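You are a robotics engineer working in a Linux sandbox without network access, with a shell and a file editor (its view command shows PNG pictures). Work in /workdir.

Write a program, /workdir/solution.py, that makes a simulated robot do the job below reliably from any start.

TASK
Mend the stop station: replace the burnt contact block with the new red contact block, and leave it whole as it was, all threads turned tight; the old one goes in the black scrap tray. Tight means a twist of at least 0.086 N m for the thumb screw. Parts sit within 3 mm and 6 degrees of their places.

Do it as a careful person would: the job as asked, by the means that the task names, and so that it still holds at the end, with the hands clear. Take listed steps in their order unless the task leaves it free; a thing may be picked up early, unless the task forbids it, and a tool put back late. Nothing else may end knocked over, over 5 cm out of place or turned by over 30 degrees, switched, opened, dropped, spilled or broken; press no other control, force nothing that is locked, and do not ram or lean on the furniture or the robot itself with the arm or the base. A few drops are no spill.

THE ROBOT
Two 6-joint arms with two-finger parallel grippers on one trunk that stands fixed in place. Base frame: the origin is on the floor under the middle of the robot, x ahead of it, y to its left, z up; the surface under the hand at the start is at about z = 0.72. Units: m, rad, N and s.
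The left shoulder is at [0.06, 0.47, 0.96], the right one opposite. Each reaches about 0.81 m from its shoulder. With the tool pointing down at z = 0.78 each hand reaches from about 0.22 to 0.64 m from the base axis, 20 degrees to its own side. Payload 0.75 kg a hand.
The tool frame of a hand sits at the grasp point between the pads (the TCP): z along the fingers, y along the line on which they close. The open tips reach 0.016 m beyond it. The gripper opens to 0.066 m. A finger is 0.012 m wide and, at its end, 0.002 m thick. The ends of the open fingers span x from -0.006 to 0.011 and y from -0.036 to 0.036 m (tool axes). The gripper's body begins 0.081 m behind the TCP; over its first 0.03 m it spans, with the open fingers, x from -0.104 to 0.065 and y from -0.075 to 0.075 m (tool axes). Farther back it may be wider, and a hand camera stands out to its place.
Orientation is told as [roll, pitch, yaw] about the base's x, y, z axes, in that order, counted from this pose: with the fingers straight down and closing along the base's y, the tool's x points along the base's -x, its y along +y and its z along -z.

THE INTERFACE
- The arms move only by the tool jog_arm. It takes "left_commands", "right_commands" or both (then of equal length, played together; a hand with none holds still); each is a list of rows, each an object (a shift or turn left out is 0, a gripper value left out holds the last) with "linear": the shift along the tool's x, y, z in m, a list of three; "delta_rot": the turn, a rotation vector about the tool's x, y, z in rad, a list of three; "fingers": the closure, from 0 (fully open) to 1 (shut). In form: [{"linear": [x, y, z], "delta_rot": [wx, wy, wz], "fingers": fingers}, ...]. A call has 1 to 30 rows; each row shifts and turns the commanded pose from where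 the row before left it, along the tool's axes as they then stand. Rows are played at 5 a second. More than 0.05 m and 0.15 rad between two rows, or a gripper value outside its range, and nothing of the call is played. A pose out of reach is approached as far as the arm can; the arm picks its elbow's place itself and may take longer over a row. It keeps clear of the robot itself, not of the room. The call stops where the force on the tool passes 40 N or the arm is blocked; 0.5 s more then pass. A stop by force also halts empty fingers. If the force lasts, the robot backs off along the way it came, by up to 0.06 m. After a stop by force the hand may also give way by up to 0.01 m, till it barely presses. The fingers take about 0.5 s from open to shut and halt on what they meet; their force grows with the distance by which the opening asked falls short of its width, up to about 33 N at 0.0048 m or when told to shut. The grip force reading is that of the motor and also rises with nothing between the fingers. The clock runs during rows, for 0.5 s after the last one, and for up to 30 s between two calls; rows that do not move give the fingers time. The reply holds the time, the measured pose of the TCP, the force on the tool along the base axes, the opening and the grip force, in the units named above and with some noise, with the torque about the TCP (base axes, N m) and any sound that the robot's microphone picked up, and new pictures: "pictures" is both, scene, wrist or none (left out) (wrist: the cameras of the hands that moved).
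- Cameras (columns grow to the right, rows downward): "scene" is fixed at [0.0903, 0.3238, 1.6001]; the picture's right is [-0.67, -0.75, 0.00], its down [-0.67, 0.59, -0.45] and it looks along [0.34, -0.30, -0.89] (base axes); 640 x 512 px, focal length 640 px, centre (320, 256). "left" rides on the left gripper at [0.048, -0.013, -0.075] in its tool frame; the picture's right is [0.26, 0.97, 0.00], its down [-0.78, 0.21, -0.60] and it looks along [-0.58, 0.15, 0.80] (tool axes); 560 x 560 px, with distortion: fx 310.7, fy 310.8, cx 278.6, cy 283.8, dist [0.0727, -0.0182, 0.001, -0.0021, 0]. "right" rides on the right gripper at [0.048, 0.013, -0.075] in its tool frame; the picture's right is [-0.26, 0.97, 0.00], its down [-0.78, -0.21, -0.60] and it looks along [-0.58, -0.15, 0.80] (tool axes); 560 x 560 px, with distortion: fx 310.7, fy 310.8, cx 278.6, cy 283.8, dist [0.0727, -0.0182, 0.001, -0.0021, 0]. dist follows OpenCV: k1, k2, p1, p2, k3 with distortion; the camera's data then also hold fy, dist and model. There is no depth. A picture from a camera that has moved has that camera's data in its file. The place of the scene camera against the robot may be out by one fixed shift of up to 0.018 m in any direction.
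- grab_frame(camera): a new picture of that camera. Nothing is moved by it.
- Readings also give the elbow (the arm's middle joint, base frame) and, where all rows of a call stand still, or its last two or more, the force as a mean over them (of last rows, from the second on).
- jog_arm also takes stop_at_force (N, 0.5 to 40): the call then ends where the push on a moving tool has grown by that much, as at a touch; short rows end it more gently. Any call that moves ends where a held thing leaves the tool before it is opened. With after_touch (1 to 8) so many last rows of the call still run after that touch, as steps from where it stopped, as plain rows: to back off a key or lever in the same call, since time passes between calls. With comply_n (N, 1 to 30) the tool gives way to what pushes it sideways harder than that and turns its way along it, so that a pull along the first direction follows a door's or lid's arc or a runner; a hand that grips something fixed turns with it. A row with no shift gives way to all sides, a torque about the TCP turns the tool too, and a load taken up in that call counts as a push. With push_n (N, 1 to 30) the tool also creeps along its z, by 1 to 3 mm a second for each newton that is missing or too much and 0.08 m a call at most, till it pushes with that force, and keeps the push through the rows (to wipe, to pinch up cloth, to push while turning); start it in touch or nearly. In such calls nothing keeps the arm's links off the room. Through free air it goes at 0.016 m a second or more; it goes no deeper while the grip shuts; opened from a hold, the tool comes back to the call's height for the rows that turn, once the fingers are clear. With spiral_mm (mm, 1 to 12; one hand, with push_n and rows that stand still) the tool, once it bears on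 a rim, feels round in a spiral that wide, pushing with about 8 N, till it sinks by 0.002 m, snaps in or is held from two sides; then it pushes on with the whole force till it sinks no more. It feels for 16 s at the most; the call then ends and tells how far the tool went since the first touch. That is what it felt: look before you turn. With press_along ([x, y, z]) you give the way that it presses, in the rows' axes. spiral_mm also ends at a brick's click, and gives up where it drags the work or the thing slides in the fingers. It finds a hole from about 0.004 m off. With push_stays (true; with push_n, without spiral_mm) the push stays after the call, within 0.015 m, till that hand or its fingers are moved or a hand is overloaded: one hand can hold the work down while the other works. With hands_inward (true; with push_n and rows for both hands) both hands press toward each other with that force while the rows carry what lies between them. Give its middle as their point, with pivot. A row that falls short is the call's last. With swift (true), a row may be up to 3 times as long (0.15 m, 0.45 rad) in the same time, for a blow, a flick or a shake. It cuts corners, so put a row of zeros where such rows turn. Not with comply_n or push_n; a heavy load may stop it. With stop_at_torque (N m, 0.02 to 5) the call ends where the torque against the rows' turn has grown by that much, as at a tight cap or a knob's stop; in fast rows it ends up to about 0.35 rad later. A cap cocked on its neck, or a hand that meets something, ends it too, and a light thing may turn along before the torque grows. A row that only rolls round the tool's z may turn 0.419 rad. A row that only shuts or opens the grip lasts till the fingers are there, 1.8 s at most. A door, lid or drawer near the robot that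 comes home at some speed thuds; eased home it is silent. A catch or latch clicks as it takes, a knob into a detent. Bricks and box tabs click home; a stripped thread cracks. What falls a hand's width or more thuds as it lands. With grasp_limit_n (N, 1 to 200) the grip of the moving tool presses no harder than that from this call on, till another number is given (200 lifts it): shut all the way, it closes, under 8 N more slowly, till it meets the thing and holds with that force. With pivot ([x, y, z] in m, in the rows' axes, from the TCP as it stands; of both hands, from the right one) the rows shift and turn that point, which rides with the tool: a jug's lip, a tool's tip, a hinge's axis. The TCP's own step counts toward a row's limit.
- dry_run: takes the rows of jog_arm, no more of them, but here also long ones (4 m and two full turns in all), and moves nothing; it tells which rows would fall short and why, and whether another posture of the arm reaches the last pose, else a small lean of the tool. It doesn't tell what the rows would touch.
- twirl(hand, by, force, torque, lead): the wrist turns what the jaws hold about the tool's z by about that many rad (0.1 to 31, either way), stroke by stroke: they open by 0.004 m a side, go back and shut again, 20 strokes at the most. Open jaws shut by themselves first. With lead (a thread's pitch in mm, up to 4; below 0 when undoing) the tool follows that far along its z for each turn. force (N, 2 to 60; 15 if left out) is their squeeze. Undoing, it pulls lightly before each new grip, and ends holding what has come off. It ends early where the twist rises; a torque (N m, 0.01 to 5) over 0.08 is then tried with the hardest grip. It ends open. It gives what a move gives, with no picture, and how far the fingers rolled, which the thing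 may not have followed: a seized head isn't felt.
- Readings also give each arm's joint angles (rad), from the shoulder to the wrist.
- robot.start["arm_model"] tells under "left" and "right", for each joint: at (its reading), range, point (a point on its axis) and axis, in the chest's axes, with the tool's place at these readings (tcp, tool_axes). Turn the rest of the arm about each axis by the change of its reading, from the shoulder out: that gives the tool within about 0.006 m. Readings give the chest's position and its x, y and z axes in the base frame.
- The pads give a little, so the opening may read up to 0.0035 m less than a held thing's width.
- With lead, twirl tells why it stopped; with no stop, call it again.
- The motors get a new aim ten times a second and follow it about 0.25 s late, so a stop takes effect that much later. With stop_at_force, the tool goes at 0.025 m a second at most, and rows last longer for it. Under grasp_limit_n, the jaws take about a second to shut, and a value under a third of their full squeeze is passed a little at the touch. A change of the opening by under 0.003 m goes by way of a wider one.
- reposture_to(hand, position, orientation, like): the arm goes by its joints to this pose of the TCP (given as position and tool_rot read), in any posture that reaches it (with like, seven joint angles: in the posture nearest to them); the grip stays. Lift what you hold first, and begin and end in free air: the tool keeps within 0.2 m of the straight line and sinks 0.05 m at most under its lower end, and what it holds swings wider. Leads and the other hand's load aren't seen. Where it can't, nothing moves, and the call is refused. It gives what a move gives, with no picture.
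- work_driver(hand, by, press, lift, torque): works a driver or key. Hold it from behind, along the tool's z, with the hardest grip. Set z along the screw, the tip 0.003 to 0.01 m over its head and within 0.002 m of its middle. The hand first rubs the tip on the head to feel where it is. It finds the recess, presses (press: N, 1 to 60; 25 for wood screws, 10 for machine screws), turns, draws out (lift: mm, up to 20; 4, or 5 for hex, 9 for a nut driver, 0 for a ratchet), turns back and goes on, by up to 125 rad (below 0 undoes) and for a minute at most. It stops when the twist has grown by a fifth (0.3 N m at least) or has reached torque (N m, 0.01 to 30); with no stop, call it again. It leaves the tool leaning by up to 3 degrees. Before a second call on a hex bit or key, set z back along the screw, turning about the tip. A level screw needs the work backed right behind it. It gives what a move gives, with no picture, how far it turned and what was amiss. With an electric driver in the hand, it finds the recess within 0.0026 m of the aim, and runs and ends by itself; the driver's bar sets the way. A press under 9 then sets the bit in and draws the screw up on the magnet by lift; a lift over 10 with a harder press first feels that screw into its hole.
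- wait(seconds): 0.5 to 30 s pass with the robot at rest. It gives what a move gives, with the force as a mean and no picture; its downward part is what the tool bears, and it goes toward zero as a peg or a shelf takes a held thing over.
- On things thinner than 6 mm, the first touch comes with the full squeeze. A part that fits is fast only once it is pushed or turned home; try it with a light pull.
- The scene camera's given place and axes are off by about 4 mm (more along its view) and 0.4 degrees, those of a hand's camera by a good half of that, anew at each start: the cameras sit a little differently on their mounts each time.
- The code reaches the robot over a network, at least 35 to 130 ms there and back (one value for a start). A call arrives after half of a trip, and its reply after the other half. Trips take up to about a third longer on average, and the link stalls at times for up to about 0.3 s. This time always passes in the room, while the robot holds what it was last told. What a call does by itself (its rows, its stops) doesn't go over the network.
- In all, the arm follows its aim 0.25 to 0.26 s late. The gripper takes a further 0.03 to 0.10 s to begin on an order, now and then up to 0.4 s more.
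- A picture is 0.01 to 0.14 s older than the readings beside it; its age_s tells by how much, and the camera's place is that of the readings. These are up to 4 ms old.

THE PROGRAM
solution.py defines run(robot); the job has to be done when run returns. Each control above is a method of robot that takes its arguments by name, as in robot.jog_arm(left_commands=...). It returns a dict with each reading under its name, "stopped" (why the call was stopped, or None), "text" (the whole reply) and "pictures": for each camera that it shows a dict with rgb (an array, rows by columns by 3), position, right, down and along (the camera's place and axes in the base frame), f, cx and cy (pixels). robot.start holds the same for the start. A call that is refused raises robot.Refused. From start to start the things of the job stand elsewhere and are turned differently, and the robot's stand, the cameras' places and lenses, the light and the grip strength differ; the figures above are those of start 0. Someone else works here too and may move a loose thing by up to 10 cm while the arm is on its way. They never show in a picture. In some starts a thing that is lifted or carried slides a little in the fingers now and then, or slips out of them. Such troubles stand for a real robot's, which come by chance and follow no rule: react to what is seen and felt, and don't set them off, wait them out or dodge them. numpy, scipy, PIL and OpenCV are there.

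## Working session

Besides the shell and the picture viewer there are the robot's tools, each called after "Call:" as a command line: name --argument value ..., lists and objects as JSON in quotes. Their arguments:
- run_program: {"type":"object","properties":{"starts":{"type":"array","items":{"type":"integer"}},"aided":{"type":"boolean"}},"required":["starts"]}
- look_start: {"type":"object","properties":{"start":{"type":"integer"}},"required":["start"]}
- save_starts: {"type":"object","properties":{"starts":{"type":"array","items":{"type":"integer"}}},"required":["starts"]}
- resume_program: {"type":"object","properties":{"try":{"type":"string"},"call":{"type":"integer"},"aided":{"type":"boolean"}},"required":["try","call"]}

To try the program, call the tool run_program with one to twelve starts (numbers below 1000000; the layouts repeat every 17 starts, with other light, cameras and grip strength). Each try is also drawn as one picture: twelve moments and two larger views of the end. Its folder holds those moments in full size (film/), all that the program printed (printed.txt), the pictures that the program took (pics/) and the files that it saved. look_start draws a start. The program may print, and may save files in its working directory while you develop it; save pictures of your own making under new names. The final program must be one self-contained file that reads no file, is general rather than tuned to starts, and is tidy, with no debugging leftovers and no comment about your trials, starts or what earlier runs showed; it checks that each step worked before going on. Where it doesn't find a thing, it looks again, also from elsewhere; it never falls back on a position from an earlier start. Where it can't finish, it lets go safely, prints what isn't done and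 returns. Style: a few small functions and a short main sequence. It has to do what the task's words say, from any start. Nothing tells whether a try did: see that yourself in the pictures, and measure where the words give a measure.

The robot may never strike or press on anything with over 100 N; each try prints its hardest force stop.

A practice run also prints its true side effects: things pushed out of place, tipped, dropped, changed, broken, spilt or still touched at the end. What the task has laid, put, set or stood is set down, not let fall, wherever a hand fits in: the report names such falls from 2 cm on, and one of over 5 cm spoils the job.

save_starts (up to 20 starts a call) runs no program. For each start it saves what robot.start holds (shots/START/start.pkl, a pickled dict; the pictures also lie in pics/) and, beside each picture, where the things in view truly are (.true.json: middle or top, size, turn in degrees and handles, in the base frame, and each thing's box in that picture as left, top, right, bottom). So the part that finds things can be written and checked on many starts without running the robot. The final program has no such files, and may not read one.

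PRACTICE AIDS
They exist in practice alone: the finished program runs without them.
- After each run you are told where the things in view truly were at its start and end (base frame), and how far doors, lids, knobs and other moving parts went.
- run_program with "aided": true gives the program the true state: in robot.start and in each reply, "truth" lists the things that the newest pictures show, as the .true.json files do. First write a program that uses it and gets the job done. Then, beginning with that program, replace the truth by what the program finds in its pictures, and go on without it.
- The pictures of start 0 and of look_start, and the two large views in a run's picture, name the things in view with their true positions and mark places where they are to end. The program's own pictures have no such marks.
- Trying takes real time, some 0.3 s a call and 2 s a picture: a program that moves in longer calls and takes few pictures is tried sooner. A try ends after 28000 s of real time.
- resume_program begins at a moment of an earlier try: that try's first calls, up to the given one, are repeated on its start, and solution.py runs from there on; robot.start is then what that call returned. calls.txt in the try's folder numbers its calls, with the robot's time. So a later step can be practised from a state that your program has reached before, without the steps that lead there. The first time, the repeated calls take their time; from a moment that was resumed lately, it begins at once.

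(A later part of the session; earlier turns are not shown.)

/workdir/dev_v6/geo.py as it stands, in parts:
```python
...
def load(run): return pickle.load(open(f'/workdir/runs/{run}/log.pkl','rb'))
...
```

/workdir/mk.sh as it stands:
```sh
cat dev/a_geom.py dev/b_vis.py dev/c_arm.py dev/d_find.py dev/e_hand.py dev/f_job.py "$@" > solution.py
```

Call:
run_program --starts '[1015,1016,1017,1018,1019,1020,1021,1022,1023,1024,1025,1026]'

```text
start 1015: the program ran to its end; ended at 461 s after 211 calls; force stops 0; side effects: none; picture: runs/053_start1015/film.png
truly, at the start (base frame, m): stop station base middle [0.394, 0.137, 0.741], turned -107.0 degrees; stop station lid middle [0.391, 0.129, 0.764], turned -107.0 degrees; red contact block middle [0.36, -0.038, 0.735], turned 74.0 degrees; red button head middle [0.406, 0.177, 0.789], turned -107.0 degrees; green button head middle [0.391, 0.129, 0.784], turned -107.0 degrees; blue button head middle [0.376, 0.081, 0.784], turned -107.0 degrees; thumb screw middle [0.395, 0.227, 0.762], turned -107.0 degrees; thumb screw middle [0.444, 0.212, 0.762], turned -107.0 degrees; thumb screw middle [0.338, 0.046, 0.762], turned -107.0 degrees; thumb screw middle [0.388, 0.03, 0.762], turned -107.0 degrees; black scrap tray top [0.461, -0.104, 0.724], turned -112.0 degrees; screw stand middle [0.42, 0.295, 0.744], turned -90.0 degrees; circuit board middle [0.58, 0.23, 0.729], turned -86.0 degrees; black scrap tray middle [0.461, -0.104, 0.732], turned -112.0 degrees; test button middle [0.592, 0.06, 0.772], slid to -0.0 (shut 0.0, open 0.004); battery pack middle [0.62, 0.35, 0.731], turned -80.0 degrees
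truly, at the end (base frame, m): stop station base middle [0.391, 0.137, 0.741], turned -109.0 degrees; stop station lid middle [0.388, 0.129, 0.764], turned -109.0 degrees; red contact block middle [0.36, -0.038, 0.735], turned 74.0 degrees; red button head middle [0.404, 0.176, 0.789], turned -109.0 degrees; green button head middle [0.388, 0.129, 0.784], turned -109.0 degrees; blue button head middle [0.371, 0.081, 0.784], turned -109.0 degrees; thumb screw middle [0.394, 0.227, 0.767], turned -117.0 degrees; thumb screw middle [0.444, 0.21, 0.767], turned -115.0 degrees; thumb screw middle [0.332, 0.048, 0.762], turned -109.0 degrees; thumb screw middle [0.381, 0.031, 0.767], turned -112.0 degrees; black scrap tray top [0.461, -0.104, 0.724], turned -112.0 degrees; black scrap tray middle [0.461, -0.104, 0.732], turned -112.0 degrees; flash button middle [0.592, 0.01, 0.772], slid to -0.0 (shut 0.0, open 0.004); test button middle [0.592, 0.06, 0.772], slid to -0.0 (shut 0.0, open 0.004); screw stand middle [0.42, 0.295, 0.744], turned -90.0 degrees; circuit board middle [0.58, 0.23, 0.729], turned -86.0 degrees
truly, parts that move: test button slides from 0 (shut) to 4 (open) mm: -0 at the start, -0 to -0 on the way, -0 at the end; flash button slides from 0 (shut) to 4 (open) mm: -0 at the start, -0 to -0 on the way, -0 at the end; tester lid clamp turns from 0 (shut) to 90 (open) degrees: 90 at the start, 90 to 90 on the way, 90 at the end; tester lid turns from 0 (shut) to 100 (open) degrees: -0 at the start, -0 to -0 on the way, -0 at the end
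Trouble: the left hand cannot reach [0.39  0.02  0.845]
Trouble: the left hand cannot reach [0.39  0.02  0.843]
Trouble: the left hand cannot reach [0.39  0.021 0.843]
Trouble: the left hand cannot reach [0.39  0.021 0.842]
Trouble: the left hand cannot reach [0.39  0.021 0.842]
Trouble: the left hand cannot reach [0.39  0.021 0.842]
Trouble: the left hand cannot reach [0.39  0.022 0.841]
Trouble: the left hand cannot reach [0.39  0.022 0.841]
Trouble: the left hand cannot reach [0.39  0.022 0.84 ]
Trouble: the left hand cannot reach [0.39  0.022 0.84 ]
Trouble: the left hand cannot reach [0.39  0.022 0.84 ]
Trouble: the left hand cannot reach [0.39  0.022 0.839]
Not done: undo a screw; find room on the table; take the lid off; take the plate off; find the burnt block; pull the burnt block; put the burnt block in the tray; fit the new block; put the plate back; put the lid back; tighten a screw; tighten a screw; tighten a screw; tighten a screw; slide the station back

start 1016: the program ran to its end; ended at 1656 s after 854 calls; force stops 0; side effects: none; picture: runs/053_start1016/film.png
truly, at the start (base frame, m): stop station base middle [0.387, 0.124, 0.741], turned -93.0 degrees; stop station lid middle [0.386, 0.115, 0.764], turned -93.0 degrees; red contact block middle [0.47, 0.155, 0.735], turned 115.0 degrees; red button head middle [0.389, 0.165, 0.789], turned -93.0 degrees; green button head middle [0.386, 0.115, 0.784], turned -93.0 degrees; blue button head middle [0.384, 0.065, 0.784], turned -93.0 degrees; thumb screw middle [0.366, 0.211, 0.762], turned -93.0 degrees; thumb screw middle [0.418, 0.208, 0.762], turned -93.0 degrees; thumb screw middle [0.355, 0.022, 0.762], turned -93.0 degrees; thumb screw middle [0.407, 0.019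, 0.762], turned -93.0 degrees; black scrap tray top [0.512, -0.026, 0.724], turned -50.0 degrees; screw stand middle [0.47, 0.345, 0.744], turned -90.0 degrees; black scrap tray middle [0.512, -0.026, 0.732], turned -50.0 degrees; flash button middle [0.642, 0.06, 0.772], slid to -0.0 (shut 0.0, open 0.004); circuit board middle [0.63, 0.28, 0.729], turned -86.0 degrees; tester lid clamp middle [0.721, -0.068, 0.817], turned to 90.0 degrees (shut 0.0, open 90.0)
truly, at the end (base frame, m): stop station base middle [0.375, 0.134, 0.741], turned -95.0 degrees; stop station lid middle [0.374, 0.125, 0.764], turned -95.0 degrees; red button head middle [0.378, 0.175, 0.789], turned -95.0 degrees; green button head middle [0.374, 0.125, 0.784], turned -95.0 degrees; blue button head middle [0.369, 0.075, 0.784], turned -95.0 degrees; thumb screw middle [0.356, 0.222, 0.762], turned -137.0 degrees; thumb screw middle [0.408, 0.218, 0.762], turned -135.0 degrees; thumb screw middle [0.34, 0.033, 0.762], turned -138.0 degrees; thumb screw middle [0.391, 0.028, 0.762], turned -127.0 degrees; burnt contact block middle [0.51, -0.028, 0.739], turned 135.0 degrees; black scrap tray top [0.514, -0.024, 0.724], turned -50.0 degrees; screw stand middle [0.47, 0.345, 0.744], turned -90.0 degrees; small white cup middle [0.63, 0.5, 0.759], turned -90.0 degrees
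truly, parts that move: flash button slides from 0 (shut) to 4 (open) mm: -0 at the start, -0 to -0 on the way, -0 at the end; tester lid clamp turns from 0 (shut) to 90 (open) degrees: 90 at the start, 90 to 90 on the way, 90 at the end; test button slides from 0 (shut) to 4 (open) mm: -0 at the start, -0 to -0 on the way, -0 at the end; tester lid turns from 0 (shut) to 100 (open) degrees: -0 at the start, -0 to -0 on the way, -0 at the end; sprung pin bed slides from 0 (shut) to 1 (open) mm: -0 at the start, -0 to -0 on the way, -0 at the end
Done.

start 1017: the program ran to its end; ended at 1707 s after 893 calls; force stops 0; side effects: none; picture: runs/053_start1017/film.png
truly, at the start (base frame, m): stop station base middle [0.364, 0.076, 0.741], turned -91.0 degrees; stop station lid middle [0.364, 0.067, 0.764], turned -91.0 degrees; red contact block middle [0.492, 0.199, 0.735], turned 73.0 degrees; red button head middle [0.364, 0.117, 0.789], turned -91.0 degrees; green button head middle [0.364, 0.067, 0.784], turned -91.0 degrees; blue button head middle [0.363, 0.017, 0.784], turned -91.0 degrees; thumb screw middle [0.339, 0.163, 0.762], turned -91.0 degrees; thumb screw middle [0.391, 0.162, 0.762], turned -91.0 degrees; thumb screw middle [0.336, -0.027, 0.762], turned -91.0 degrees; thumb screw middle [0.388, -0.028, 0.762], turned -91.0 degrees; black scrap tray top [0.488, -0.047, 0.724], turned -124.0 degrees; black scrap tray middle [0.488, -0.047, 0.732], turned -124.0 degrees; screw stand middle [0.47, 0.295, 0.744], turned -90.0 degrees; flash button middle [0.642, 0.01, 0.772], slid to -0.0 (shut 0.0, open 0.004); test button middle [0.642, 0.06, 0.772], slid to -0.0 (shut 0.0, open 0.004)
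truly, at the end (base frame, m): stop station base middle [0.346, 0.084, 0.741], turned -96.0 degrees; stop station lid middle [0.345, 0.075, 0.764], turned -96.0 degrees; red button head middle [0.35, 0.125, 0.789], turned -96.0 degrees; green button head middle [0.345, 0.075, 0.784], turned -96.0 degrees; blue button head middle [0.341, 0.025, 0.784], turned -96.0 degrees; thumb screw middle [0.329, 0.172, 0.762], turned -144.0 degrees; thumb screw middle [0.381, 0.167, 0.762], turned -141.0 degrees; thumb screw middle [0.31, -0.017, 0.762], turned -135.0 degrees; thumb screw middle [0.362, -0.022, 0.762], turned -142.0 degrees; burnt contact block middle [0.488, -0.048, 0.739], turned 134.0 degrees; black scrap tray top [0.489, -0.047, 0.724], turned -124.0 degrees; screw stand middle [0.47, 0.295, 0.744], turned -90.0 degrees; small white cup middle [0.63, 0.45, 0.759], turned -90.0 degrees
truly, parts that move: flash button slides from 0 (shut) to 4 (open) mm: -0 at the start, -0 to -0 on the way, -0 at the end; test button slides from 0 (shut) to 4 (open) mm: -0 at the start, -0 to -0 on the way, -0 at the end; tester lid clamp turns from 0 (shut) to 90 (open) degrees: 90 at the start, 90 to 90 on the way, 90 at the end; tester lid turns from 0 (shut) to 100 (open) degrees: -0 at the start, -0 to -0 on the way, -0 at the end; sprung pin bed slides from 0 (shut) to 1 (open) mm: -0 at the start, -0 to -0 on the way, -0 at the end
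Done.

start 1018: the program ran to its end; ended at 1570 s after 830 calls; force stops 0; side effects: none; picture: runs/053_start1018/film.png
truly, at the start (base frame, m): stop station base middle [0.39, 0.136, 0.741], turned -108.0 degrees; stop station lid middle [0.387, 0.127, 0.764], turned -108.0 degrees; red contact block middle [0.352, 0.322, 0.735], turned -75.0 degrees; red button head middle [0.403, 0.175, 0.789], turned -108.0 degrees; green button head middle [0.387, 0.127, 0.784], turned -108.0 degrees; blue button head middle [0.372, 0.08, 0.784], turned -108.0 degrees; thumb screw middle [0.392, 0.226, 0.762], turned -108.0 degrees; thumb screw middle [0.441, 0.21, 0.762], turned -108.0 degrees; thumb screw middle [0.333, 0.045, 0.762], turned -108.0 degrees; thumb screw middle [0.382, 0.029, 0.762], turned -108.0 degrees; black scrap tray top [0.531, 0.039, 0.724], turned -112.0 degrees; screw stand middle [0.47, 0.345, 0.744], turned -90.0 degrees; small white cup middle [0.63, 0.5, 0.759], turned -90.0 degrees; circuit board middle [0.63, 0.28, 0.729], turned -86.0 degrees; battery pack middle [0.67, 0.4, 0.731], turned -80.0 degrees; test button middle [0.642, 0.11, 0.772], slid to -0.0 (shut 0.0, open 0.004)
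truly, at the end (base frame, m): stop station base middle [0.393, 0.137, 0.741], turned -108.0 degrees; stop station lid middle [0.39, 0.128, 0.764], turned -108.0 degrees; red button head middle [0.405, 0.176, 0.789], turned -108.0 degrees; green button head middle [0.39, 0.128, 0.784], turned -108.0 degrees; blue button head middle [0.375, 0.081, 0.784], turned -108.0 degrees; thumb screw middle [0.394, 0.227, 0.762], turned -153.0 degrees; thumb screw middle [0.444, 0.211, 0.762], turned -152.0 degrees; thumb screw middle [0.336, 0.046, 0.762], turned -171.0 degrees; thumb screw middle [0.386, 0.03, 0.762], turned -150.0 degrees; burnt contact block middle [0.53, 0.041, 0.739], turned -133.0 degrees; black scrap tray top [0.533, 0.036, 0.724], turned -112.0 degrees; screw stand middle [0.47, 0.345, 0.744], turned -90.0 degrees; small white cup middle [0.63, 0.5, 0.759], turned -90.0 degrees
truly, parts that move: test button slides from 0 (shut) to 4 (open) mm: -0 at the start, -0 to -0 on the way, -0 at the end; flash button slides from 0 (shut) to 4 (open) mm: -0 at the start, -0 to -0 on the way, -0 at the end; tester lid clamp turns from 0 (shut) to 90 (open) degrees: 90 at the start, 90 to 90 on the way, 90 at the end
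Done.

start 1019: the program ran to its end; ended at 1941 s after 1004 calls; force stops 0; side effects: none; picture: runs/053_start1019/film.png
truly, at the start (base frame, m): stop station base middle [0.407, 0.041, 0.741], turned -97.0 degrees; stop station lid middle [0.406, 0.032, 0.764], turned -97.0 degrees; red contact block middle [0.319, -0.095, 0.735], turned -65.0 degrees; red button head middle [0.412, 0.081, 0.789], turned -97.0 degrees; green button head middle [0.406, 0.032, 0.784], turned -97.0 degrees; blue button head middle [0.399, -0.018, 0.784], turned -97.0 degrees; thumb screw middle [0.392, 0.129, 0.762], turned -97.0 degrees; thumb screw middle [0.444, 0.123, 0.762], turned -97.0 degrees; thumb screw middle [0.368, -0.059, 0.762], turned -97.0 degrees; thumb screw middle [0.419, -0.066, 0.762], turned -97.0 degrees; black scrap tray top [0.406, -0.185, 0.724], turned -97.0 degrees; black scrap tray middle [0.406, -0.185, 0.732], turned -97.0 degrees; tester lid clamp middle [0.671, -0.218, 0.817], turned to 90.0 degrees (shut 0.0, open 90.0); screw stand middle [0.42, 0.195, 0.744], turned -90.0 degrees; flash button middle [0.592, -0.09, 0.772], slid to -0.0 (shut 0.0, open 0.004); test button middle [0.592, -0.04, 0.772], slid to -0.0 (shut 0.0, open 0.004)
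truly, at the end (base frame, m): stop station base middle [0.405, 0.039, 0.741], turned -97.0 degrees; stop station lid middle [0.403, 0.03, 0.764], turned -97.0 degrees; red button head middle [0.41, 0.08, 0.789], turned -97.0 degrees; green button head middle [0.403, 0.03, 0.784], turned -97.0 degrees; blue button head middle [0.397, -0.02, 0.784], turned -97.0 degrees; thumb screw middle [0.39, 0.128, 0.762], turned -144.0 degrees; thumb screw middle [0.441, 0.121, 0.762], turned 161.0 degrees; thumb screw middle [0.365, -0.061, 0.762], turned -148.0 degrees; thumb screw middle [0.417, -0.068, 0.762], turned -137.0 degrees; burnt contact block middle [0.407, -0.185, 0.739], turned 129.0 degrees; black scrap tray top [0.407, -0.185, 0.724], turned -97.0 degrees; small white cup middle [0.58, 0.35, 0.759], turned -90.0 degrees; screw stand middle [0.42, 0.195, 0.744], turned -90.0 degrees; black scrap tray middle [0.407, -0.185, 0.732], turned -97.0 degrees
truly, parts that move: tester lid clamp turns from 0 (shut) to 90 (open) degrees: 90 at the start, 90 to 90 on the way, 90 at the end; flash button slides from 0 (shut) to 4 (open) mm: -0 at the start, -0 to -0 on the way, -0 at the end; test button slides from 0 (shut) to 4 (open) mm: -0 at the start, -0 to -0 on the way, -0 at the end; tester lid turns from 0 (shut) to 100 (open) degrees: -0 at the start, -0 to -0 on the way, -0 at the end
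Trouble: the plate jams on its way in
Done.

start 1020: the program ran to its end; ended at 1638 s after 852 calls; force stops 0; side effects: none; picture: runs/053_start1020/film.png
truly, at the start (base frame, m): stop station base middle [0.372, 0.187, 0.741], turned -113.0 degrees; stop station lid middle [0.368, 0.179, 0.764], turned -113.0 degrees; red contact block middle [0.361, -0.006, 0.735], turned -170.0 degrees; red button head middle [0.387, 0.225, 0.789], turned -113.0 degrees; green button head middle [0.368, 0.179, 0.784], turned -113.0 degrees; blue button head middle [0.349, 0.133, 0.784], turned -113.0 degrees; thumb screw middle [0.381, 0.277, 0.762], turned -113.0 degrees; thumb screw middle [0.429, 0.257, 0.762], turned -113.0 degrees; thumb screw middle [0.308, 0.101, 0.762], turned -113.0 degrees; thumb screw middle [0.356, 0.081, 0.762], turned -113.0 degrees; black scrap tray top [0.459, -0.04, 0.724], turned -104.0 degrees; screw stand middle [0.42, 0.345, 0.744], turned -90.0 degrees; black scrap tray middle [0.459, -0.04, 0.732], turned -104.0 degrees; circuit board middle [0.58, 0.28, 0.729], turned -86.0 degrees; test button middle [0.592, 0.11, 0.772], slid to -0.0 (shut 0.0, open 0.004); flash button middle [0.592, 0.06, 0.772], slid to -0.0 (shut 0.0, open 0.004)
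truly, at the end (base frame, m): stop station base middle [0.36, 0.2, 0.741], turned -115.0 degrees; stop station lid middle [0.357, 0.192, 0.764], turned -115.0 degrees; red button head middle [0.378, 0.237, 0.789], turned -115.0 degrees; green button head middle [0.357, 0.192, 0.784], turned -115.0 degrees; blue button head middle [0.335, 0.147, 0.784], turned -115.0 degrees; thumb screw middle [0.374, 0.289, 0.762], turned -149.0 degrees; thumb screw middle [0.421, 0.267, 0.762], turned -154.0 degrees; thumb screw middle [0.292, 0.117, 0.762], turned -159.0 degrees; thumb screw middle [0.339, 0.095, 0.762], turned -145.0 degrees; burnt contact block middle [0.456, -0.035, 0.739], turned -141.0 degrees; black scrap tray top [0.461, -0.042, 0.724], turned -104.0 degrees; screw stand middle [0.42, 0.345, 0.744], turned -90.0 degrees; small white cup middle [0.58, 0.5, 0.759], turned -90.0 degrees; battery pack middle [0.62, 0.4, 0.731], turned -80.0 degrees; circuit board middle [0.58, 0.28, 0.729], turned -86.0 degrees
truly, parts that move: test button slides from 0 (shut) to 4 (open) mm: -0 at the start, -0 to -0 on the way, -0 at the end; flash button slides from 0 (shut) to 4 (open) mm: -0 at the start, -0 to -0 on the way, -0 at the end; tester lid clamp turns from 0 (shut) to 90 (open) degrees: 90 at the start, 90 to 90 on the way, 90 at the end; tester lid turns from 0 (shut) to 100 (open) degrees: -0 at the start, -0 to -0 on the way, -0 at the end
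Done.

start 1021: the program ran to its end; ended at 1833 s after 989 calls; force stops 0; side effects: none; picture: runs/053_start1021/film.png
truly, at the start (base frame, m): stop station base middle [0.351, 0.075, 0.741], turned -73.0 degrees; stop station lid middle [0.353, 0.066, 0.764], turned -73.0 degrees; red contact block middle [0.461, 0.065, 0.735], turned -133.0 degrees; red button head middle [0.339, 0.114, 0.789], turned -73.0 degrees; green button head middle [0.353, 0.066, 0.784], turned -73.0 degrees; blue button head middle [0.368, 0.018, 0.784], turned -73.0 degrees; thumb screw middle [0.301, 0.15, 0.762], turned -73.0 degrees; thumb screw middle [0.351, 0.165, 0.762], turned -73.0 degrees; thumb screw middle [0.355, -0.032, 0.762], turned -73.0 degrees; thumb screw middle [0.405, -0.017, 0.762], turned -73.0 degrees; black scrap tray top [0.41, -0.149, 0.724], turned -157.0 degrees; screw stand middle [0.42, 0.245, 0.744], turned -90.0 degrees; black scrap tray middle [0.41, -0.149, 0.732], turned -157.0 degrees; circuit board middle [0.58, 0.18, 0.729], turned -86.0 degrees; test button middle [0.592, 0.01, 0.772], slid to -0.0 (shut 0.0, open 0.004); flash button middle [0.592, -0.04, 0.772], slid to -0.0 (shut 0.0, open 0.004)
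truly, at the end (base frame, m): stop station base middle [0.349, 0.075, 0.741], turned -74.0 degrees; stop station lid middle [0.351, 0.066, 0.764], turned -74.0 degrees; red button head middle [0.337, 0.114, 0.789], turned -74.0 degrees; green button head middle [0.351, 0.066, 0.784], turned -74.0 degrees; blue button head middle [0.365, 0.018, 0.784], turned -74.0 degrees; thumb screw middle [0.299, 0.15, 0.762], turned -117.0 degrees; thumb screw middle [0.349, 0.164, 0.762], turned -118.0 degrees; thumb screw middle [0.353, -0.032, 0.762], turned -101.0 degrees; thumb screw middle [0.403, -0.018, 0.762], turned -67.0 degrees; burnt contact block middle [0.411, -0.146, 0.739], turned 133.0 degrees; black scrap tray top [0.411, -0.148, 0.724], turned -157.0 degrees; screw stand middle [0.42, 0.245, 0.744], turned -90.0 degrees; small white cup middle [0.58, 0.4, 0.759], turned -90.0 degrees; battery pack middle [0.62, 0.3, 0.731], turned -80.0 degrees
truly, parts that move: test button slides from 0 (shut) to 4 (open) mm: -0 at the start, -0 to -0 on the way, -0 at the end; flash button slides from 0 (shut) to 4 (open) mm: -0 at the start, -0 to -0 on the way, -0 at the end; tester lid clamp turns from 0 (shut) to 90 (open) degrees: 90 at the start, 90 to 90 on the way, 90 at the end
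Trouble: the left hand was stopped in row 6 (left hand): the held thing left the tool; the commanded pose is now the measured one
Done.

start 1022: the program ran to its end; ended at 1781 s after 935 calls; force stops 0; side effects: none; picture: runs/053_start1022/film.png
truly, at the start (base frame, m): stop station base middle [0.38, 0.043, 0.741], turned -125.0 degrees; stop station lid middle [0.375, 0.035, 0.764], turned -125.0 degrees; red contact block middle [0.322, -0.141, 0.735], turned 130.0 degrees; red button head middle [0.403, 0.077, 0.789], turned -125.0 degrees; green button head middle [0.375, 0.035, 0.784], turned -125.0 degrees; blue button head middle [0.347, -0.006, 0.784], turned -125.0 degrees; thumb screw middle [0.408, 0.128, 0.762], turned -125.0 degrees; thumb screw middle [0.45, 0.099, 0.762], turned -125.0 degrees; thumb screw middle [0.3, -0.028, 0.762], turned -125.0 degrees; thumb screw middle [0.342, -0.057, 0.762], turned -125.0 degrees; black scrap tray top [0.437, -0.164, 0.724], turned 101.0 degrees; black scrap tray middle [0.437, -0.164, 0.732], turned 101.0 degrees; screw stand middle [0.42, 0.195, 0.744], turned -90.0 degrees; tester lid clamp middle [0.671, -0.218, 0.817], turned to 90.0 degrees (shut 0.0, open 90.0); flash button middle [0.592, -0.09, 0.772], slid to -0.0 (shut 0.0, open 0.004); test button middle [0.592, -0.04, 0.772], slid to -0.0 (shut 0.0, open 0.004)
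truly, at the end (base frame, m): stop station base middle [0.368, 0.046, 0.741], turned -128.0 degrees; stop station lid middle [0.362, 0.039, 0.764], turned -128.0 degrees; red button head middle [0.393, 0.079, 0.789], turned -128.0 degrees; green button head middle [0.362, 0.039, 0.784], turned -128.0 degrees; blue button head middle [0.332, 0.0, 0.784], turned -128.0 degrees; thumb screw middle [0.399, 0.13, 0.762], turned -168.0 degrees; thumb screw middle [0.441, 0.099, 0.762], turned -172.0 degrees; thumb screw middle [0.284, -0.02, 0.762], turned -160.0 degrees; thumb screw middle [0.325, -0.052, 0.762], turned -173.0 degrees; burnt contact block middle [0.438, -0.161, 0.739], turned -52.0 degrees; black scrap tray top [0.437, -0.164, 0.724], turned 101.0 degrees; small white cup middle [0.58, 0.35, 0.759], turned -90.0 degrees; screw stand middle [0.42, 0.195, 0.744], turned -90.0 degrees
truly, parts that move: tester lid clamp turns from 0 (shut) to 90 (open) degrees: 90 at the start, 90 to 90 on the way, 90 at the end; flash button slides from 0 (shut) to 4 (open) mm: -0 at the start, -0 to -0 on the way, -0 at the end; test button slides from 0 (shut) to 4 (open) mm: -0 at the start, -0 to -0 on the way, -0 at the end; tester lid turns from 0 (shut) to 100 (open) degrees: -0 at the start, -0 to -0 on the way, -0 at the end; sprung pin bed slides from 0 (shut) to 1 (open) mm: -0 at the start, -0 to -0 on the way, -0 at the end
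Done.

start 1023: the program ran to its end; ended at 1895 s after 959 calls; force stops 0; side effects: none; picture: runs/053_start1023/film.png
truly, at the start (base frame, m): stop station base middle [0.457, 0.13, 0.741], turned -63.0 degrees; stop station lid middle [0.461, 0.122, 0.764], turned -63.0 degrees; red contact block middle [0.332, 0.207, 0.735], turned -136.0 degrees; red button head middle [0.439, 0.167, 0.789], turned -63.0 degrees; green button head middle [0.461, 0.122, 0.784], turned -63.0 degrees; blue button head middle [0.484, 0.078, 0.784], turned -63.0 degrees; thumb screw middle [0.395, 0.195, 0.762], turned -63.0 degrees; thumb screw middle [0.442, 0.219, 0.762], turned -63.0 degrees; thumb screw middle [0.481, 0.026, 0.762], turned -63.0 degrees; thumb screw middle [0.527, 0.049, 0.762], turned -63.0 degrees; black scrap tray top [0.498, -0.066, 0.724], turned -101.0 degrees; screw stand middle [0.47, 0.295, 0.744], turned -90.0 degrees; black scrap tray middle [0.498, -0.066, 0.732], turned -101.0 degrees; flash button middle [0.642, 0.01, 0.772], slid to -0.0 (shut 0.0, open 0.004); test button middle [0.642, 0.06, 0.772], slid to -0.0 (shut 0.0, open 0.004); circuit board middle [0.63, 0.23, 0.729], turned -86.0 degrees
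truly, at the end (base frame, m): stop station base middle [0.46, 0.132, 0.741], turned -63.0 degrees; stop station lid middle [0.464, 0.124, 0.764], turned -63.0 degrees; red button head middle [0.441, 0.169, 0.789], turned -63.0 degrees; green button head middle [0.464, 0.124, 0.784], turned -63.0 degrees; blue button head middle [0.487, 0.08, 0.784], turned -63.0 degrees; thumb screw middle [0.397, 0.197, 0.762], turned -109.0 degrees; thumb screw middle [0.444, 0.221, 0.762], turned -105.0 degrees; thumb screw middle [0.484, 0.028, 0.762], turned -107.0 degrees; thumb screw middle [0.53, 0.052, 0.762], turned -101.0 degrees; burnt contact block middle [0.498, -0.066, 0.739], turned 133.0 degrees; black scrap tray top [0.5, -0.065, 0.724], turned -101.0 degrees; screw stand middle [0.47, 0.295, 0.744], turned -90.0 degrees
truly, parts that move: flash button slides from 0 (shut) to 4 (open) mm: -0 at the start, -0 to -0 on the way, -0 at the end; test button slides from 0 (shut) to 4 (open) mm: -0 at the start, -0 to -0 on the way, -0 at the end; tester lid clamp turns from 0 (shut) to 90 (open) degrees: 90 at the start, 90 to 90 on the way, 90 at the end; tester lid turns from 0 (shut) to 100 (open) degrees: -0 at the start, -0 to -0 on the way, -0 at the end; sprung pin bed slides from 0 (shut) to 1 (open) mm: -0 at the start, -0 to -0 on the way, -0 at the end
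Trouble: the burnt block is not where it was
Done.

start 1024: the program ran to its end; ended at 1904 s after 941 calls; force stops 0; side effects: none; picture: runs/053_start1024/film.png
truly, at the start (base frame, m): stop station base middle [0.351, -0.022, 0.741], turned -138.0 degrees; stop station lid middle [0.344, -0.028, 0.764], turned -138.0 degrees; red contact block middle [0.406, 0.117, 0.735], turned 100.0 degrees; red button head middle [0.381, 0.006, 0.789], turned -138.0 degrees; green button head middle [0.344, -0.028, 0.784], turned -138.0 degrees; blue button head middle [0.307, -0.061, 0.784], turned -138.0 degrees; thumb screw middle [0.397, 0.055, 0.762], turned -138.0 degrees; thumb screw middle [0.432, 0.017, 0.762], turned -138.0 degrees; thumb screw middle [0.256, -0.072, 0.762], turned -138.0 degrees; thumb screw middle [0.291, -0.111, 0.762], turned -138.0 degrees; black scrap tray top [0.343, -0.195, 0.724], turned -81.0 degrees; tester lid clamp middle [0.621, -0.218, 0.817], turned to 90.0 degrees (shut 0.0, open 90.0); black scrap tray middle [0.343, -0.195, 0.732], turned -81.0 degrees; flash button middle [0.542, -0.09, 0.772], slid to -0.0 (shut 0.0, open 0.004); screw stand middle [0.37, 0.195, 0.744], turned -90.0 degrees; test button middle [0.542, -0.04, 0.772], slid to -0.0 (shut 0.0, open 0.004)
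truly, at the end (base frame, m): stop station base middle [0.344, -0.007, 0.741], turned -130.0 degrees; stop station lid middle [0.338, -0.014, 0.764], turned -130.0 degrees; red button head middle [0.37, 0.024, 0.789], turned -130.0 degrees; green button head middle [0.338, -0.014, 0.784], turned -130.0 degrees; blue button head middle [0.306, -0.053, 0.784], turned -130.0 degrees; thumb screw middle [0.379, 0.075, 0.762], turned -161.0 degrees; thumb screw middle [0.419, 0.041, 0.762], turned -167.0 degrees; thumb screw middle [0.257, -0.07, 0.762], turned -171.0 degrees; thumb screw middle [0.297, -0.104, 0.762], turned -166.0 degrees; burnt contact block middle [0.347, -0.194, 0.739], turned -47.0 degrees; black scrap tray top [0.343, -0.195, 0.724], turned -81.0 degrees; screw stand middle [0.37, 0.195, 0.744], turned -90.0 degrees; black scrap tray middle [0.343, -0.195, 0.732], turned -81.0 degrees; battery pack middle [0.57, 0.25, 0.731], turned -80.0 degrees; green cup nest middle [0.705, -0.615, 0.857], turned -90.0 degrees
truly, parts that move: tester lid clamp turns from 0 (shut) to 90 (open) degrees: 90 at the start, 90 to 90 on the way, 90 at the end; flash button slides from 0 (shut) to 4 (open) mm: -0 at the start, -0 to -0 on the way, -0 at the end; test button slides from 0 (shut) to 4 (open) mm: -0 at the start, -0 to -0 on the way, -0 at the end; tester lid turns from 0 (shut) to 100 (open) degrees: -0 at the start, -0 to -0 on the way, -0 at the end; sprung pin bed slides from 0 (shut) to 1 (open) mm: -0 at the start, -0 to -0 on the way, -0 at the end
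Trouble: the plate jams on its way in
Done.

start 1025: the program ran to its end; ended at 1601 s after 861 calls; force stops 0; side effects: none; picture: runs/053_start1025/film.png
truly, at the start (base frame, m): stop station base middle [0.329, 0.149, 0.741], turned -91.0 degrees; stop station lid middle [0.329, 0.14, 0.764], turned -91.0 degrees; red contact block middle [0.262, 0.083, 0.735], turned 15.0 degrees; red button head middle [0.33, 0.19, 0.789], turned -91.0 degrees; green button head middle [0.329, 0.14, 0.784], turned -91.0 degrees; blue button head middle [0.328, 0.09, 0.784], turned -91.0 degrees; thumb screw middle [0.305, 0.236, 0.762], turned -91.0 degrees; thumb screw middle [0.357, 0.235, 0.762], turned -91.0 degrees; thumb screw middle [0.301, 0.046, 0.762], turned -91.0 degrees; thumb screw middle [0.353, 0.045, 0.762], turned -91.0 degrees; black scrap tray top [0.453, 0.026, 0.724], turned 56.0 degrees; black scrap tray middle [0.453, 0.026, 0.732], turned 56.0 degrees; screw stand middle [0.42, 0.395, 0.744], turned -90.0 degrees; flash button middle [0.592, 0.11, 0.772], slid to -0.0 (shut 0.0, open 0.004); circuit board middle [0.58, 0.33, 0.729], turned -86.0 degrees; test button middle [0.592, 0.16, 0.772], slid to -0.0 (shut 0.0, open 0.004)
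truly, at the end (base frame, m): stop station base middle [0.317, 0.154, 0.741], turned -96.0 degrees; stop station lid middle [0.316, 0.145, 0.764], turned -96.0 degrees; red button head middle [0.321, 0.195, 0.789], turned -96.0 degrees; green button head middle [0.316, 0.145, 0.784], turned -96.0 degrees; blue button head middle [0.311, 0.095, 0.784], turned -96.0 degrees; thumb screw middle [0.299, 0.242, 0.762], turned -139.0 degrees; thumb screw middle [0.351, 0.237, 0.762], turned -139.0 degrees; thumb screw middle [0.28, 0.053, 0.762], turned -136.0 degrees; thumb screw middle [0.332, 0.048, 0.762], turned -144.0 degrees; burnt contact block middle [0.453, 0.026, 0.739], turned -135.0 degrees; black scrap tray top [0.453, 0.025, 0.724], turned 56.0 degrees; screw stand middle [0.42, 0.395, 0.744], turned -90.0 degrees; small white cup middle [0.58, 0.55, 0.759], turned -90.0 degrees; battery pack middle [0.62, 0.45, 0.731], turned -80.0 degrees; circuit board middle [0.58, 0.33, 0.729], turned -86.0 degrees
truly, parts that move: flash button slides from 0 (shut) to 4 (open) mm: -0 at the start, -0 to -0 on the way, -0 at the end; test button slides from 0 (shut) to 4 (open) mm: -0 at the start, -0 to -0 on the way, -0 at the end; tester lid clamp turns from 0 (shut) to 90 (open) degrees: 90 at the start, 90 to 90 on the way, 90 at the end; tester lid turns from 0 (shut) to 100 (open) degrees: -0 at the start, -0 to -0 on the way, -0 at the end; sprung pin bed slides from 0 (shut) to 1 (open) mm: -0 at the start, -0 to -0 on the way, -0 at the end
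Trouble: the plate is not in the hand
Done.

start 1026: the program ran to its end; ended at 1667 s after 853 calls; force stops 0; side effects: none; picture: runs/053_start1026/film.png
truly, at the start (base frame, m): stop station base middle [0.46, 0.212, 0.741], turned -127.0 degrees; stop station lid middle [0.455, 0.205, 0.764], turned -127.0 degrees; red contact block middle [0.384, 0.063, 0.735], turned 34.0 degrees; red button head middle [0.485, 0.245, 0.789], turned -127.0 degrees; green button head middle [0.455, 0.205, 0.784], turned -127.0 degrees; blue button head middle [0.424, 0.165, 0.784], turned -127.0 degrees; thumb screw middle [0.492, 0.296, 0.762], turned -127.0 degrees; thumb screw middle [0.533, 0.265, 0.762], turned -127.0 degrees; thumb screw middle [0.376, 0.145, 0.762], turned -127.0 degrees; thumb screw middle [0.418, 0.114, 0.762], turned -127.0 degrees; black scrap tray top [0.515, 0.029, 0.724], turned -94.0 degrees; screw stand middle [0.47, 0.395, 0.744], turned -90.0 degrees; black scrap tray middle [0.515, 0.029, 0.732], turned -94.0 degrees; circuit board middle [0.63, 0.33, 0.729], turned -86.0 degrees; flash button middle [0.642, 0.11, 0.772], slid to -0.0 (shut 0.0, open 0.004); small white cup middle [0.63, 0.55, 0.759], turned -90.0 degrees
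truly, at the end (base frame, m): stop station base middle [0.462, 0.212, 0.741], turned -127.0 degrees; stop station lid middle [0.457, 0.205, 0.764], turned -127.0 degrees; red button head middle [0.487, 0.245, 0.789], turned -127.0 degrees; green button head middle [0.457, 0.205, 0.784], turned -127.0 degrees; blue button head middle [0.427, 0.166, 0.784], turned -127.0 degrees; thumb screw middle [0.494, 0.296, 0.762], turned -170.0 degrees; thumb screw middle [0.535, 0.265, 0.762], turned -166.0 degrees; thumb screw middle [0.379, 0.146, 0.762], turned -171.0 degrees; thumb screw middle [0.42, 0.114, 0.762], turned -160.0 degrees; burnt contact block middle [0.515, 0.03, 0.739], turned -135.0 degrees; black scrap tray top [0.518, 0.027, 0.724], turned -94.0 degrees; screw stand middle [0.47, 0.395, 0.744], turned -90.0 degrees; small white cup middle [0.63, 0.55, 0.759], turned -90.0 degrees
truly, parts that move: flash button slides from 0 (shut) to 4 (open) mm: -0 at the start, -0 to -0 on the way, -0 at the end; test button slides from 0 (shut) to 4 (open) mm: -0 at the start, -0 to -0 on the way, -0 at the end; tester lid clamp turns from 0 (shut) to 90 (open) degrees: 90 at the start, 90 to 90 on the way, 90 at the end; tester lid turns from 0 (shut) to 100 (open) degrees: -0 at the start, -0 to -0 on the way, -0 at the end
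Done.
```

View /workdir/runs/053_start1015/film.png

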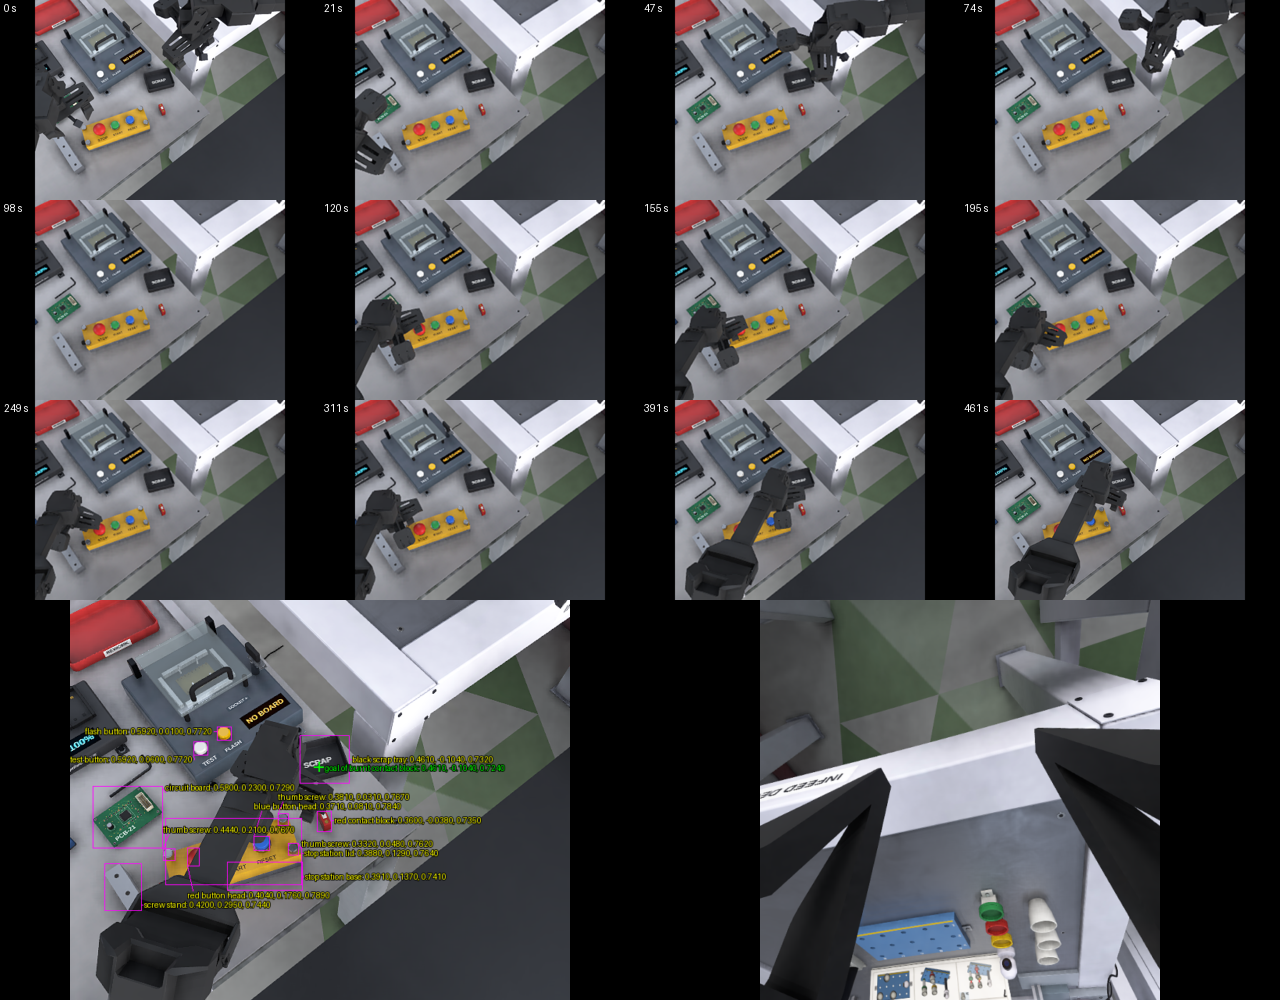

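```bash
cd /workdir; ls runs/053_start1015 runs/053_start1015/pics | head -80; tail -42 runs/053_start1015/calls.txt | cut -c1-260
```

```text
runs/053_start1015:
calls.txt
film
film.png
pics
printed.txt
solution.py

runs/053_start1015/pics:
000_left.json
000_left.png
000_right.json
000_right.png
000_scene.json
000_scene.png
004_scene.json
004_scene.png
008_left.json
008_left.png
011_left.json
011_left.png
013_left.json
013_left.png
016_left.json
016_left.png
019_left.json
019_left.png
027_right.json
027_right.png
030_right.json
030_right.png
032_right.json
032_right.png
035_right.json
035_right.png
037_right.json
037_right.png
045_scene.json
045_scene.png
048_right.json
048_right.png
051_scene.json
051_scene.png
054_right.json
054_right.png
060_left.json
060_left.png
066_left.json
066_left.png
075_left.json
075_left.png
079_left.json
079_left.png
083_left.json
083_left.png
091_left.json
091_left.png
099_left.json
099_left.png
103_left.json
103_left.png
107_left.json
107_left.png
115_left.json
115_left.png
121_left.json
121_left.png
126_left.json
126_left.png
136_left.json
136_left.png
140_left.json
140_left.png
144_left.json
144_left.png
147_left.json
147_left.png
151_left.json
151_left.png
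154_left.json
170 377.2 s jog_arm
171 381.7 s jog_arm
172 382.7 s jog_arm
173 386.9 s jog_arm
174 391.2 s jog_arm
175 392.1 s jog_arm
176 396.5 s jog_arm
177 400.6 s jog_arm
178 401.6 s jog_arm
179 405.8 s jog_arm
180 409.9 s jog_arm
181 410.9 s jog_arm
182 415.1 s jog_arm
183 419.3 s jog_arm
184 420.4 s jog_arm
185 427.0 s jog_arm
186 430.6 s jog_arm
187 432.8 s jog_arm
188 434.0 s jog_arm
189 434.9 s jog_arm
190 436.7 s jog_arm
191 437.4 s jog_arm
192 439.1 s jog_arm
193 439.8 s jog_arm
194 441.4 s jog_arm
195 442.2 s jog_arm
196 443.9 s jog_arm
197 444.6 s jog_arm
198 446.2 s jog_arm
199 447.0 s jog_arm
200 448.6 s jog_arm
201 449.4 s jog_arm
202 451.1 s jog_arm
203 451.9 s jog_arm
204 453.5 s jog_arm
205 454.2 s jog_arm
206 455.9 s jog_arm
207 456.6 s jog_arm
208 458.3 s jog_arm
209 459.0 s jog_arm
210 460.7 s jog_arm
211 461.4 s jog_arm
```

```bash
cd /workdir; tail -130 runs/053_start1021/calls.txt | cut -c1-200
```

```text
860 1606.5 s jog_arm
861 1607.9 s jog_arm
862 1611.0 s jog_arm
863 1617.6 s jog_arm
864 1622.2 s jog_arm
865 1628.7 s jog_arm
866 1629.5 s jog_arm
867 1630.5 s jog_arm
868 1631.3 s jog_arm
869 1632.1 s jog_arm
870 1633.1 s jog_arm
871 1634.2 s jog_arm
872 1636.0 s jog_arm
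873 1637.0 s jog_arm
874 1638.3 s jog_arm
875 1639.1 s jog_arm
876 1640.1 s jog_arm
877 1640.8 s jog_arm
878 1641.8 s jog_arm
879 1644.2 s jog_arm
880 1645.8 s jog_arm
881 1646.8 s jog_arm
882 1647.7 s jog_arm
883 1648.6 s jog_arm
884 1653.3 s jog_arm
885 1657.3 s jog_arm
886 1658.3 s jog_arm
887 1659.4 s jog_arm
888 1660.4 s jog_arm
889 1661.7 s jog_arm
890 1662.5 s jog_arm
891 1667.1 s jog_arm
892 1671.4 s jog_arm
893 1672.4 s jog_arm
894 1673.7 s jog_arm
895 1674.5 s jog_arm
896 1675.7 s jog_arm
897 1676.4 s jog_arm
898 1681.6 s jog_arm
899 1685.8 s jog_arm
900 1686.7 s jog_arm
901 1692.8 s jog_arm
902 1697.0 s jog_arm
903 1698.0 s jog_arm
904 1699.1 s jog_arm
905 1699.8 s jog_arm
906 1704.2 s jog_arm
907 1708.4 s jog_arm
908 1709.3 s jog_arm
909 1710.4 s jog_arm
910 1711.4 s jog_arm
911 1713.2 s jog_arm
912 1714.0 s jog_arm
913 1715.3 s jog_arm
914 1716.1 s jog_arm
915 1716.8 s jog_arm
916 1722.8 s jog_arm
917 1726.8 s jog_arm
918 1727.7 s jog_arm
919 1729.0 s jog_arm
920 1729.8 s jog_arm
921 1730.8 s jog_arm
922 1731.5 s jog_arm
923 1735.9 s jog_arm
924 1737.7 s jog_arm
925 1738.6 s jog_arm
926 1743.2 s jog_arm
927 1747.3 s jog_arm
928 1748.3 s jog_arm
929 1749.2 s jog_arm
930 1750.0 s jog_arm
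931 1750.9 s jog_arm
932 1751.7 s jog_arm
933 1752.6 s jog_arm
934 1753.5 s jog_arm
935 1754.3 s jog_arm
936 1758.3 s jog_arm
937 1760.0 s jog_arm
938 1761.0 s jog_arm
939 1763.0 s jog_arm
940 1765.0 s jog_arm
941 1766.0 s jog_arm
942 1767.3 s jog_arm
943 1768.2 s jog_arm
944 1769.0 s jog_arm
945 1773.1 s jog_arm
946 1774.6 s jog_arm
947 1775.6 s jog_arm
948 1778.1 s jog_arm
949 1780.0 s jog_arm
950 1781.0 s jog_arm
951 1782.6 s jog_arm
952 1784.2 s jog_arm
953 1785.3 s jog_arm
954 1787.3 s jog_arm
955 1788.3 s jog_arm
956 1789.3 s jog_arm
957 1790.3 s jog_arm
958 1791.6 s jog_arm
959 1796.0 s jog_arm
960 1796.9 s jog_arm
961 1797.7 s jog_arm
962 1798.7 s jog_arm
963 1799.8 s jog_arm
964 1800.6 s jog_arm
965 1801.3 s jog_arm
966 1802.1 s jog_arm
967 1803.1 s jog_arm
968 1804.8 s jog_arm
969 1805.5 s jog_arm
970 1806.3 s jog_arm
971 1807.3 s jog_arm
972 1808.1 s jog_arm
973 1808.8 s jog_arm
974 1809.6 s jog_arm
975 1810.5 s jog_arm
976 1811.7 s jog_arm
977 1813.4 s jog_arm
978 1815.0 s jog_arm
979 1816.2 s jog_arm
980 1817.1 s jog_arm
981 1818.9 s jog_arm
982 1819.9 s jog_arm
983 1822.0 s jog_arm
984 1823.0 s jog_arm
985 1824.8 s jog_arm
986 1825.7 s jog_arm
987 1827.5 s jog_arm
988 1829.1 s jog_arm
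989 1833.3 s jog_arm
```

```bash
cd /workdir; cp solution.py tmp/clean053.py; cat > tmp/probe.py <<'E'


def run(robot):
    r = robot.start
    print({k: r[k] for k in r if k.startswith('left_')})
    print(r.get('arm_model', {}).get('left', {}).get('range'))
E
sh mk.sh tmp/probe.py; python3 - <<'E'
import pickle,glob
s=pickle.load(open(glob.glob('shots/*/start.pkl')[0],'rb'))
print(s['arm_model']['left'])
E
```

```text
{'at': [0.62273, 0.11362, 0.0, 1.53083, 0.0014, 1.51285, 0.61977], 'range': [[-3.05433, 3.05433], [-1.81514, 1.22173], [0.0, 0.0], [0.03491, 3.10669], [-3.05433, 3.05433], [-1.8326, 2.19911], [-3.05433, 3.05433]], 'point': [[0.06, 0.47, -0.0481], [0.06, 0.47, 0.0], [0.06, 0.47, 0.0], [0.1357, 0.4156, 0.2913], [0.2977, 0.2993, 0.2766], [0.3787, 0.2411, 0.2692], [0.3773, 0.242, 0.1645]], 'axis': [[0.0, 0.0, -1.0], [0.5833, 0.8123, 0.0], [0.0, 0.0, 0.0], [0.5833, 0.8123, 0.0], [-0.81, 0.5817, 0.0737], [0.5832, 0.8123, -0.0014], [0.0137, -0.0081, 0.9999]], 'slides': [False, False, False, False, False, False, False], 'tcp': [0.3761, 0.2427, 0.0695], 'tool_axes': [[-0.9999, 0.0021, 0.0129], [0.0022, 1.0, 0.008], [-0.0129, 0.0081, -0.9999]]}
```

Call:
resume_program --try "053_start1015" --call 187

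```text
start 1015: the program ran to its end; ended at 437 s after 0 calls; force stops 0; side effects: none; picture: runs/054_start1015/film.png
truly, at the start (base frame, m): stop station base middle [0.394, 0.137, 0.741], turned -107.0 degrees; stop station lid middle [0.391, 0.129, 0.764], turned -107.0 degrees; red contact block middle [0.36, -0.038, 0.735], turned 74.0 degrees; red button head middle [0.406, 0.177, 0.789], turned -107.0 degrees; green button head middle [0.391, 0.129, 0.784], turned -107.0 degrees; blue button head middle [0.376, 0.081, 0.784], turned -107.0 degrees; thumb screw middle [0.395, 0.227, 0.762], turned -107.0 degrees; thumb screw middle [0.444, 0.212, 0.762], turned -107.0 degrees; thumb screw middle [0.338, 0.046, 0.762], turned -107.0 degrees; thumb screw middle [0.388, 0.03, 0.762], turned -107.0 degrees; black scrap tray top [0.461, -0.104, 0.724], turned -112.0 degrees; screw stand middle [0.42, 0.295, 0.744], turned -90.0 degrees; circuit board middle [0.58, 0.23, 0.729], turned -86.0 degrees; black scrap tray middle [0.461, -0.104, 0.732], turned -112.0 degrees; test button middle [0.592, 0.06, 0.772], slid to -0.0 (shut 0.0, open 0.004); battery pack middle [0.62, 0.35, 0.731], turned -80.0 degrees
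truly, at the end (base frame, m): stop station base middle [0.39, 0.137, 0.741], turned -110.0 degrees; stop station lid middle [0.387, 0.129, 0.764], turned -110.0 degrees; red contact block middle [0.36, -0.038, 0.735], turned 74.0 degrees; red button head middle [0.404, 0.176, 0.789], turned -110.0 degrees; green button head middle [0.387, 0.129, 0.784], turned -110.0 degrees; blue button head middle [0.37, 0.082, 0.784], turned -110.0 degrees; thumb screw middle [0.394, 0.227, 0.767], turned -118.0 degrees; thumb screw middle [0.443, 0.21, 0.767], turned -115.0 degrees; thumb screw middle [0.331, 0.048, 0.762], turned -109.0 degrees; thumb screw middle [0.38, 0.031, 0.767], turned -111.0 degrees; black scrap tray top [0.461, -0.104, 0.724], turned -112.0 degrees; black scrap tray middle [0.461, -0.104, 0.732], turned -112.0 degrees; flash button middle [0.592, 0.01, 0.772], slid to -0.0 (shut 0.0, open 0.004); test button middle [0.592, 0.06, 0.772], slid to -0.0 (shut 0.0, open 0.004); screw stand middle [0.42, 0.295, 0.744], turned -90.0 degrees; circuit board middle [0.58, 0.23, 0.729], turned -86.0 degrees
truly, parts that move: test button slides from 0 (shut) to 4 (open) mm: -0 at the start, -0 to -0 on the way, -0 at the end; flash button slides from 0 (shut) to 4 (open) mm: -0 at the start, -0 to -0 on the way, -0 at the end; tester lid clamp turns from 0 (shut) to 90 (open) degrees: 90 at the start, 90 to 90 on the way, 90 at the end; tester lid turns from 0 (shut) to 100 (open) degrees: -0 at the start, -0 to -0 on the way, -0 at the end
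{'left_position': [0.3871, 0.0174, 0.8459], 'left_tool_rot': [-0.044, -0.009, 2.021], 'left_ft_force': [5.1, -7.3, 1.7], 'left_mean force': [3.47, -5.19, 0.58], 'left_wrist_torque': [0.26, 0.15, -0.01], 'left_finger_gap': 0.0657, 'left_gripper_force': 0.1, 'left_joint angles': [0.962, 0.857, 0.0, 0.935, -0.045, 1.351, 2.991], 'left_elbow': [0.2124, 0.2524, 1.113]}
[[-3.05433, 3.05433], [-1.81514, 1.22173], [0.0, 0.0], [0.03491, 3.10669], [-3.05433, 3.05433], [-1.8326, 2.19911], [-3.05433, 3.05433]]
```

Call:
save_starts --starts '[1021]'

```text
shots/1021: start.pkl, pics/000_scene.true.json, pics/000_right.true.json, pics/000_left.true.json
```

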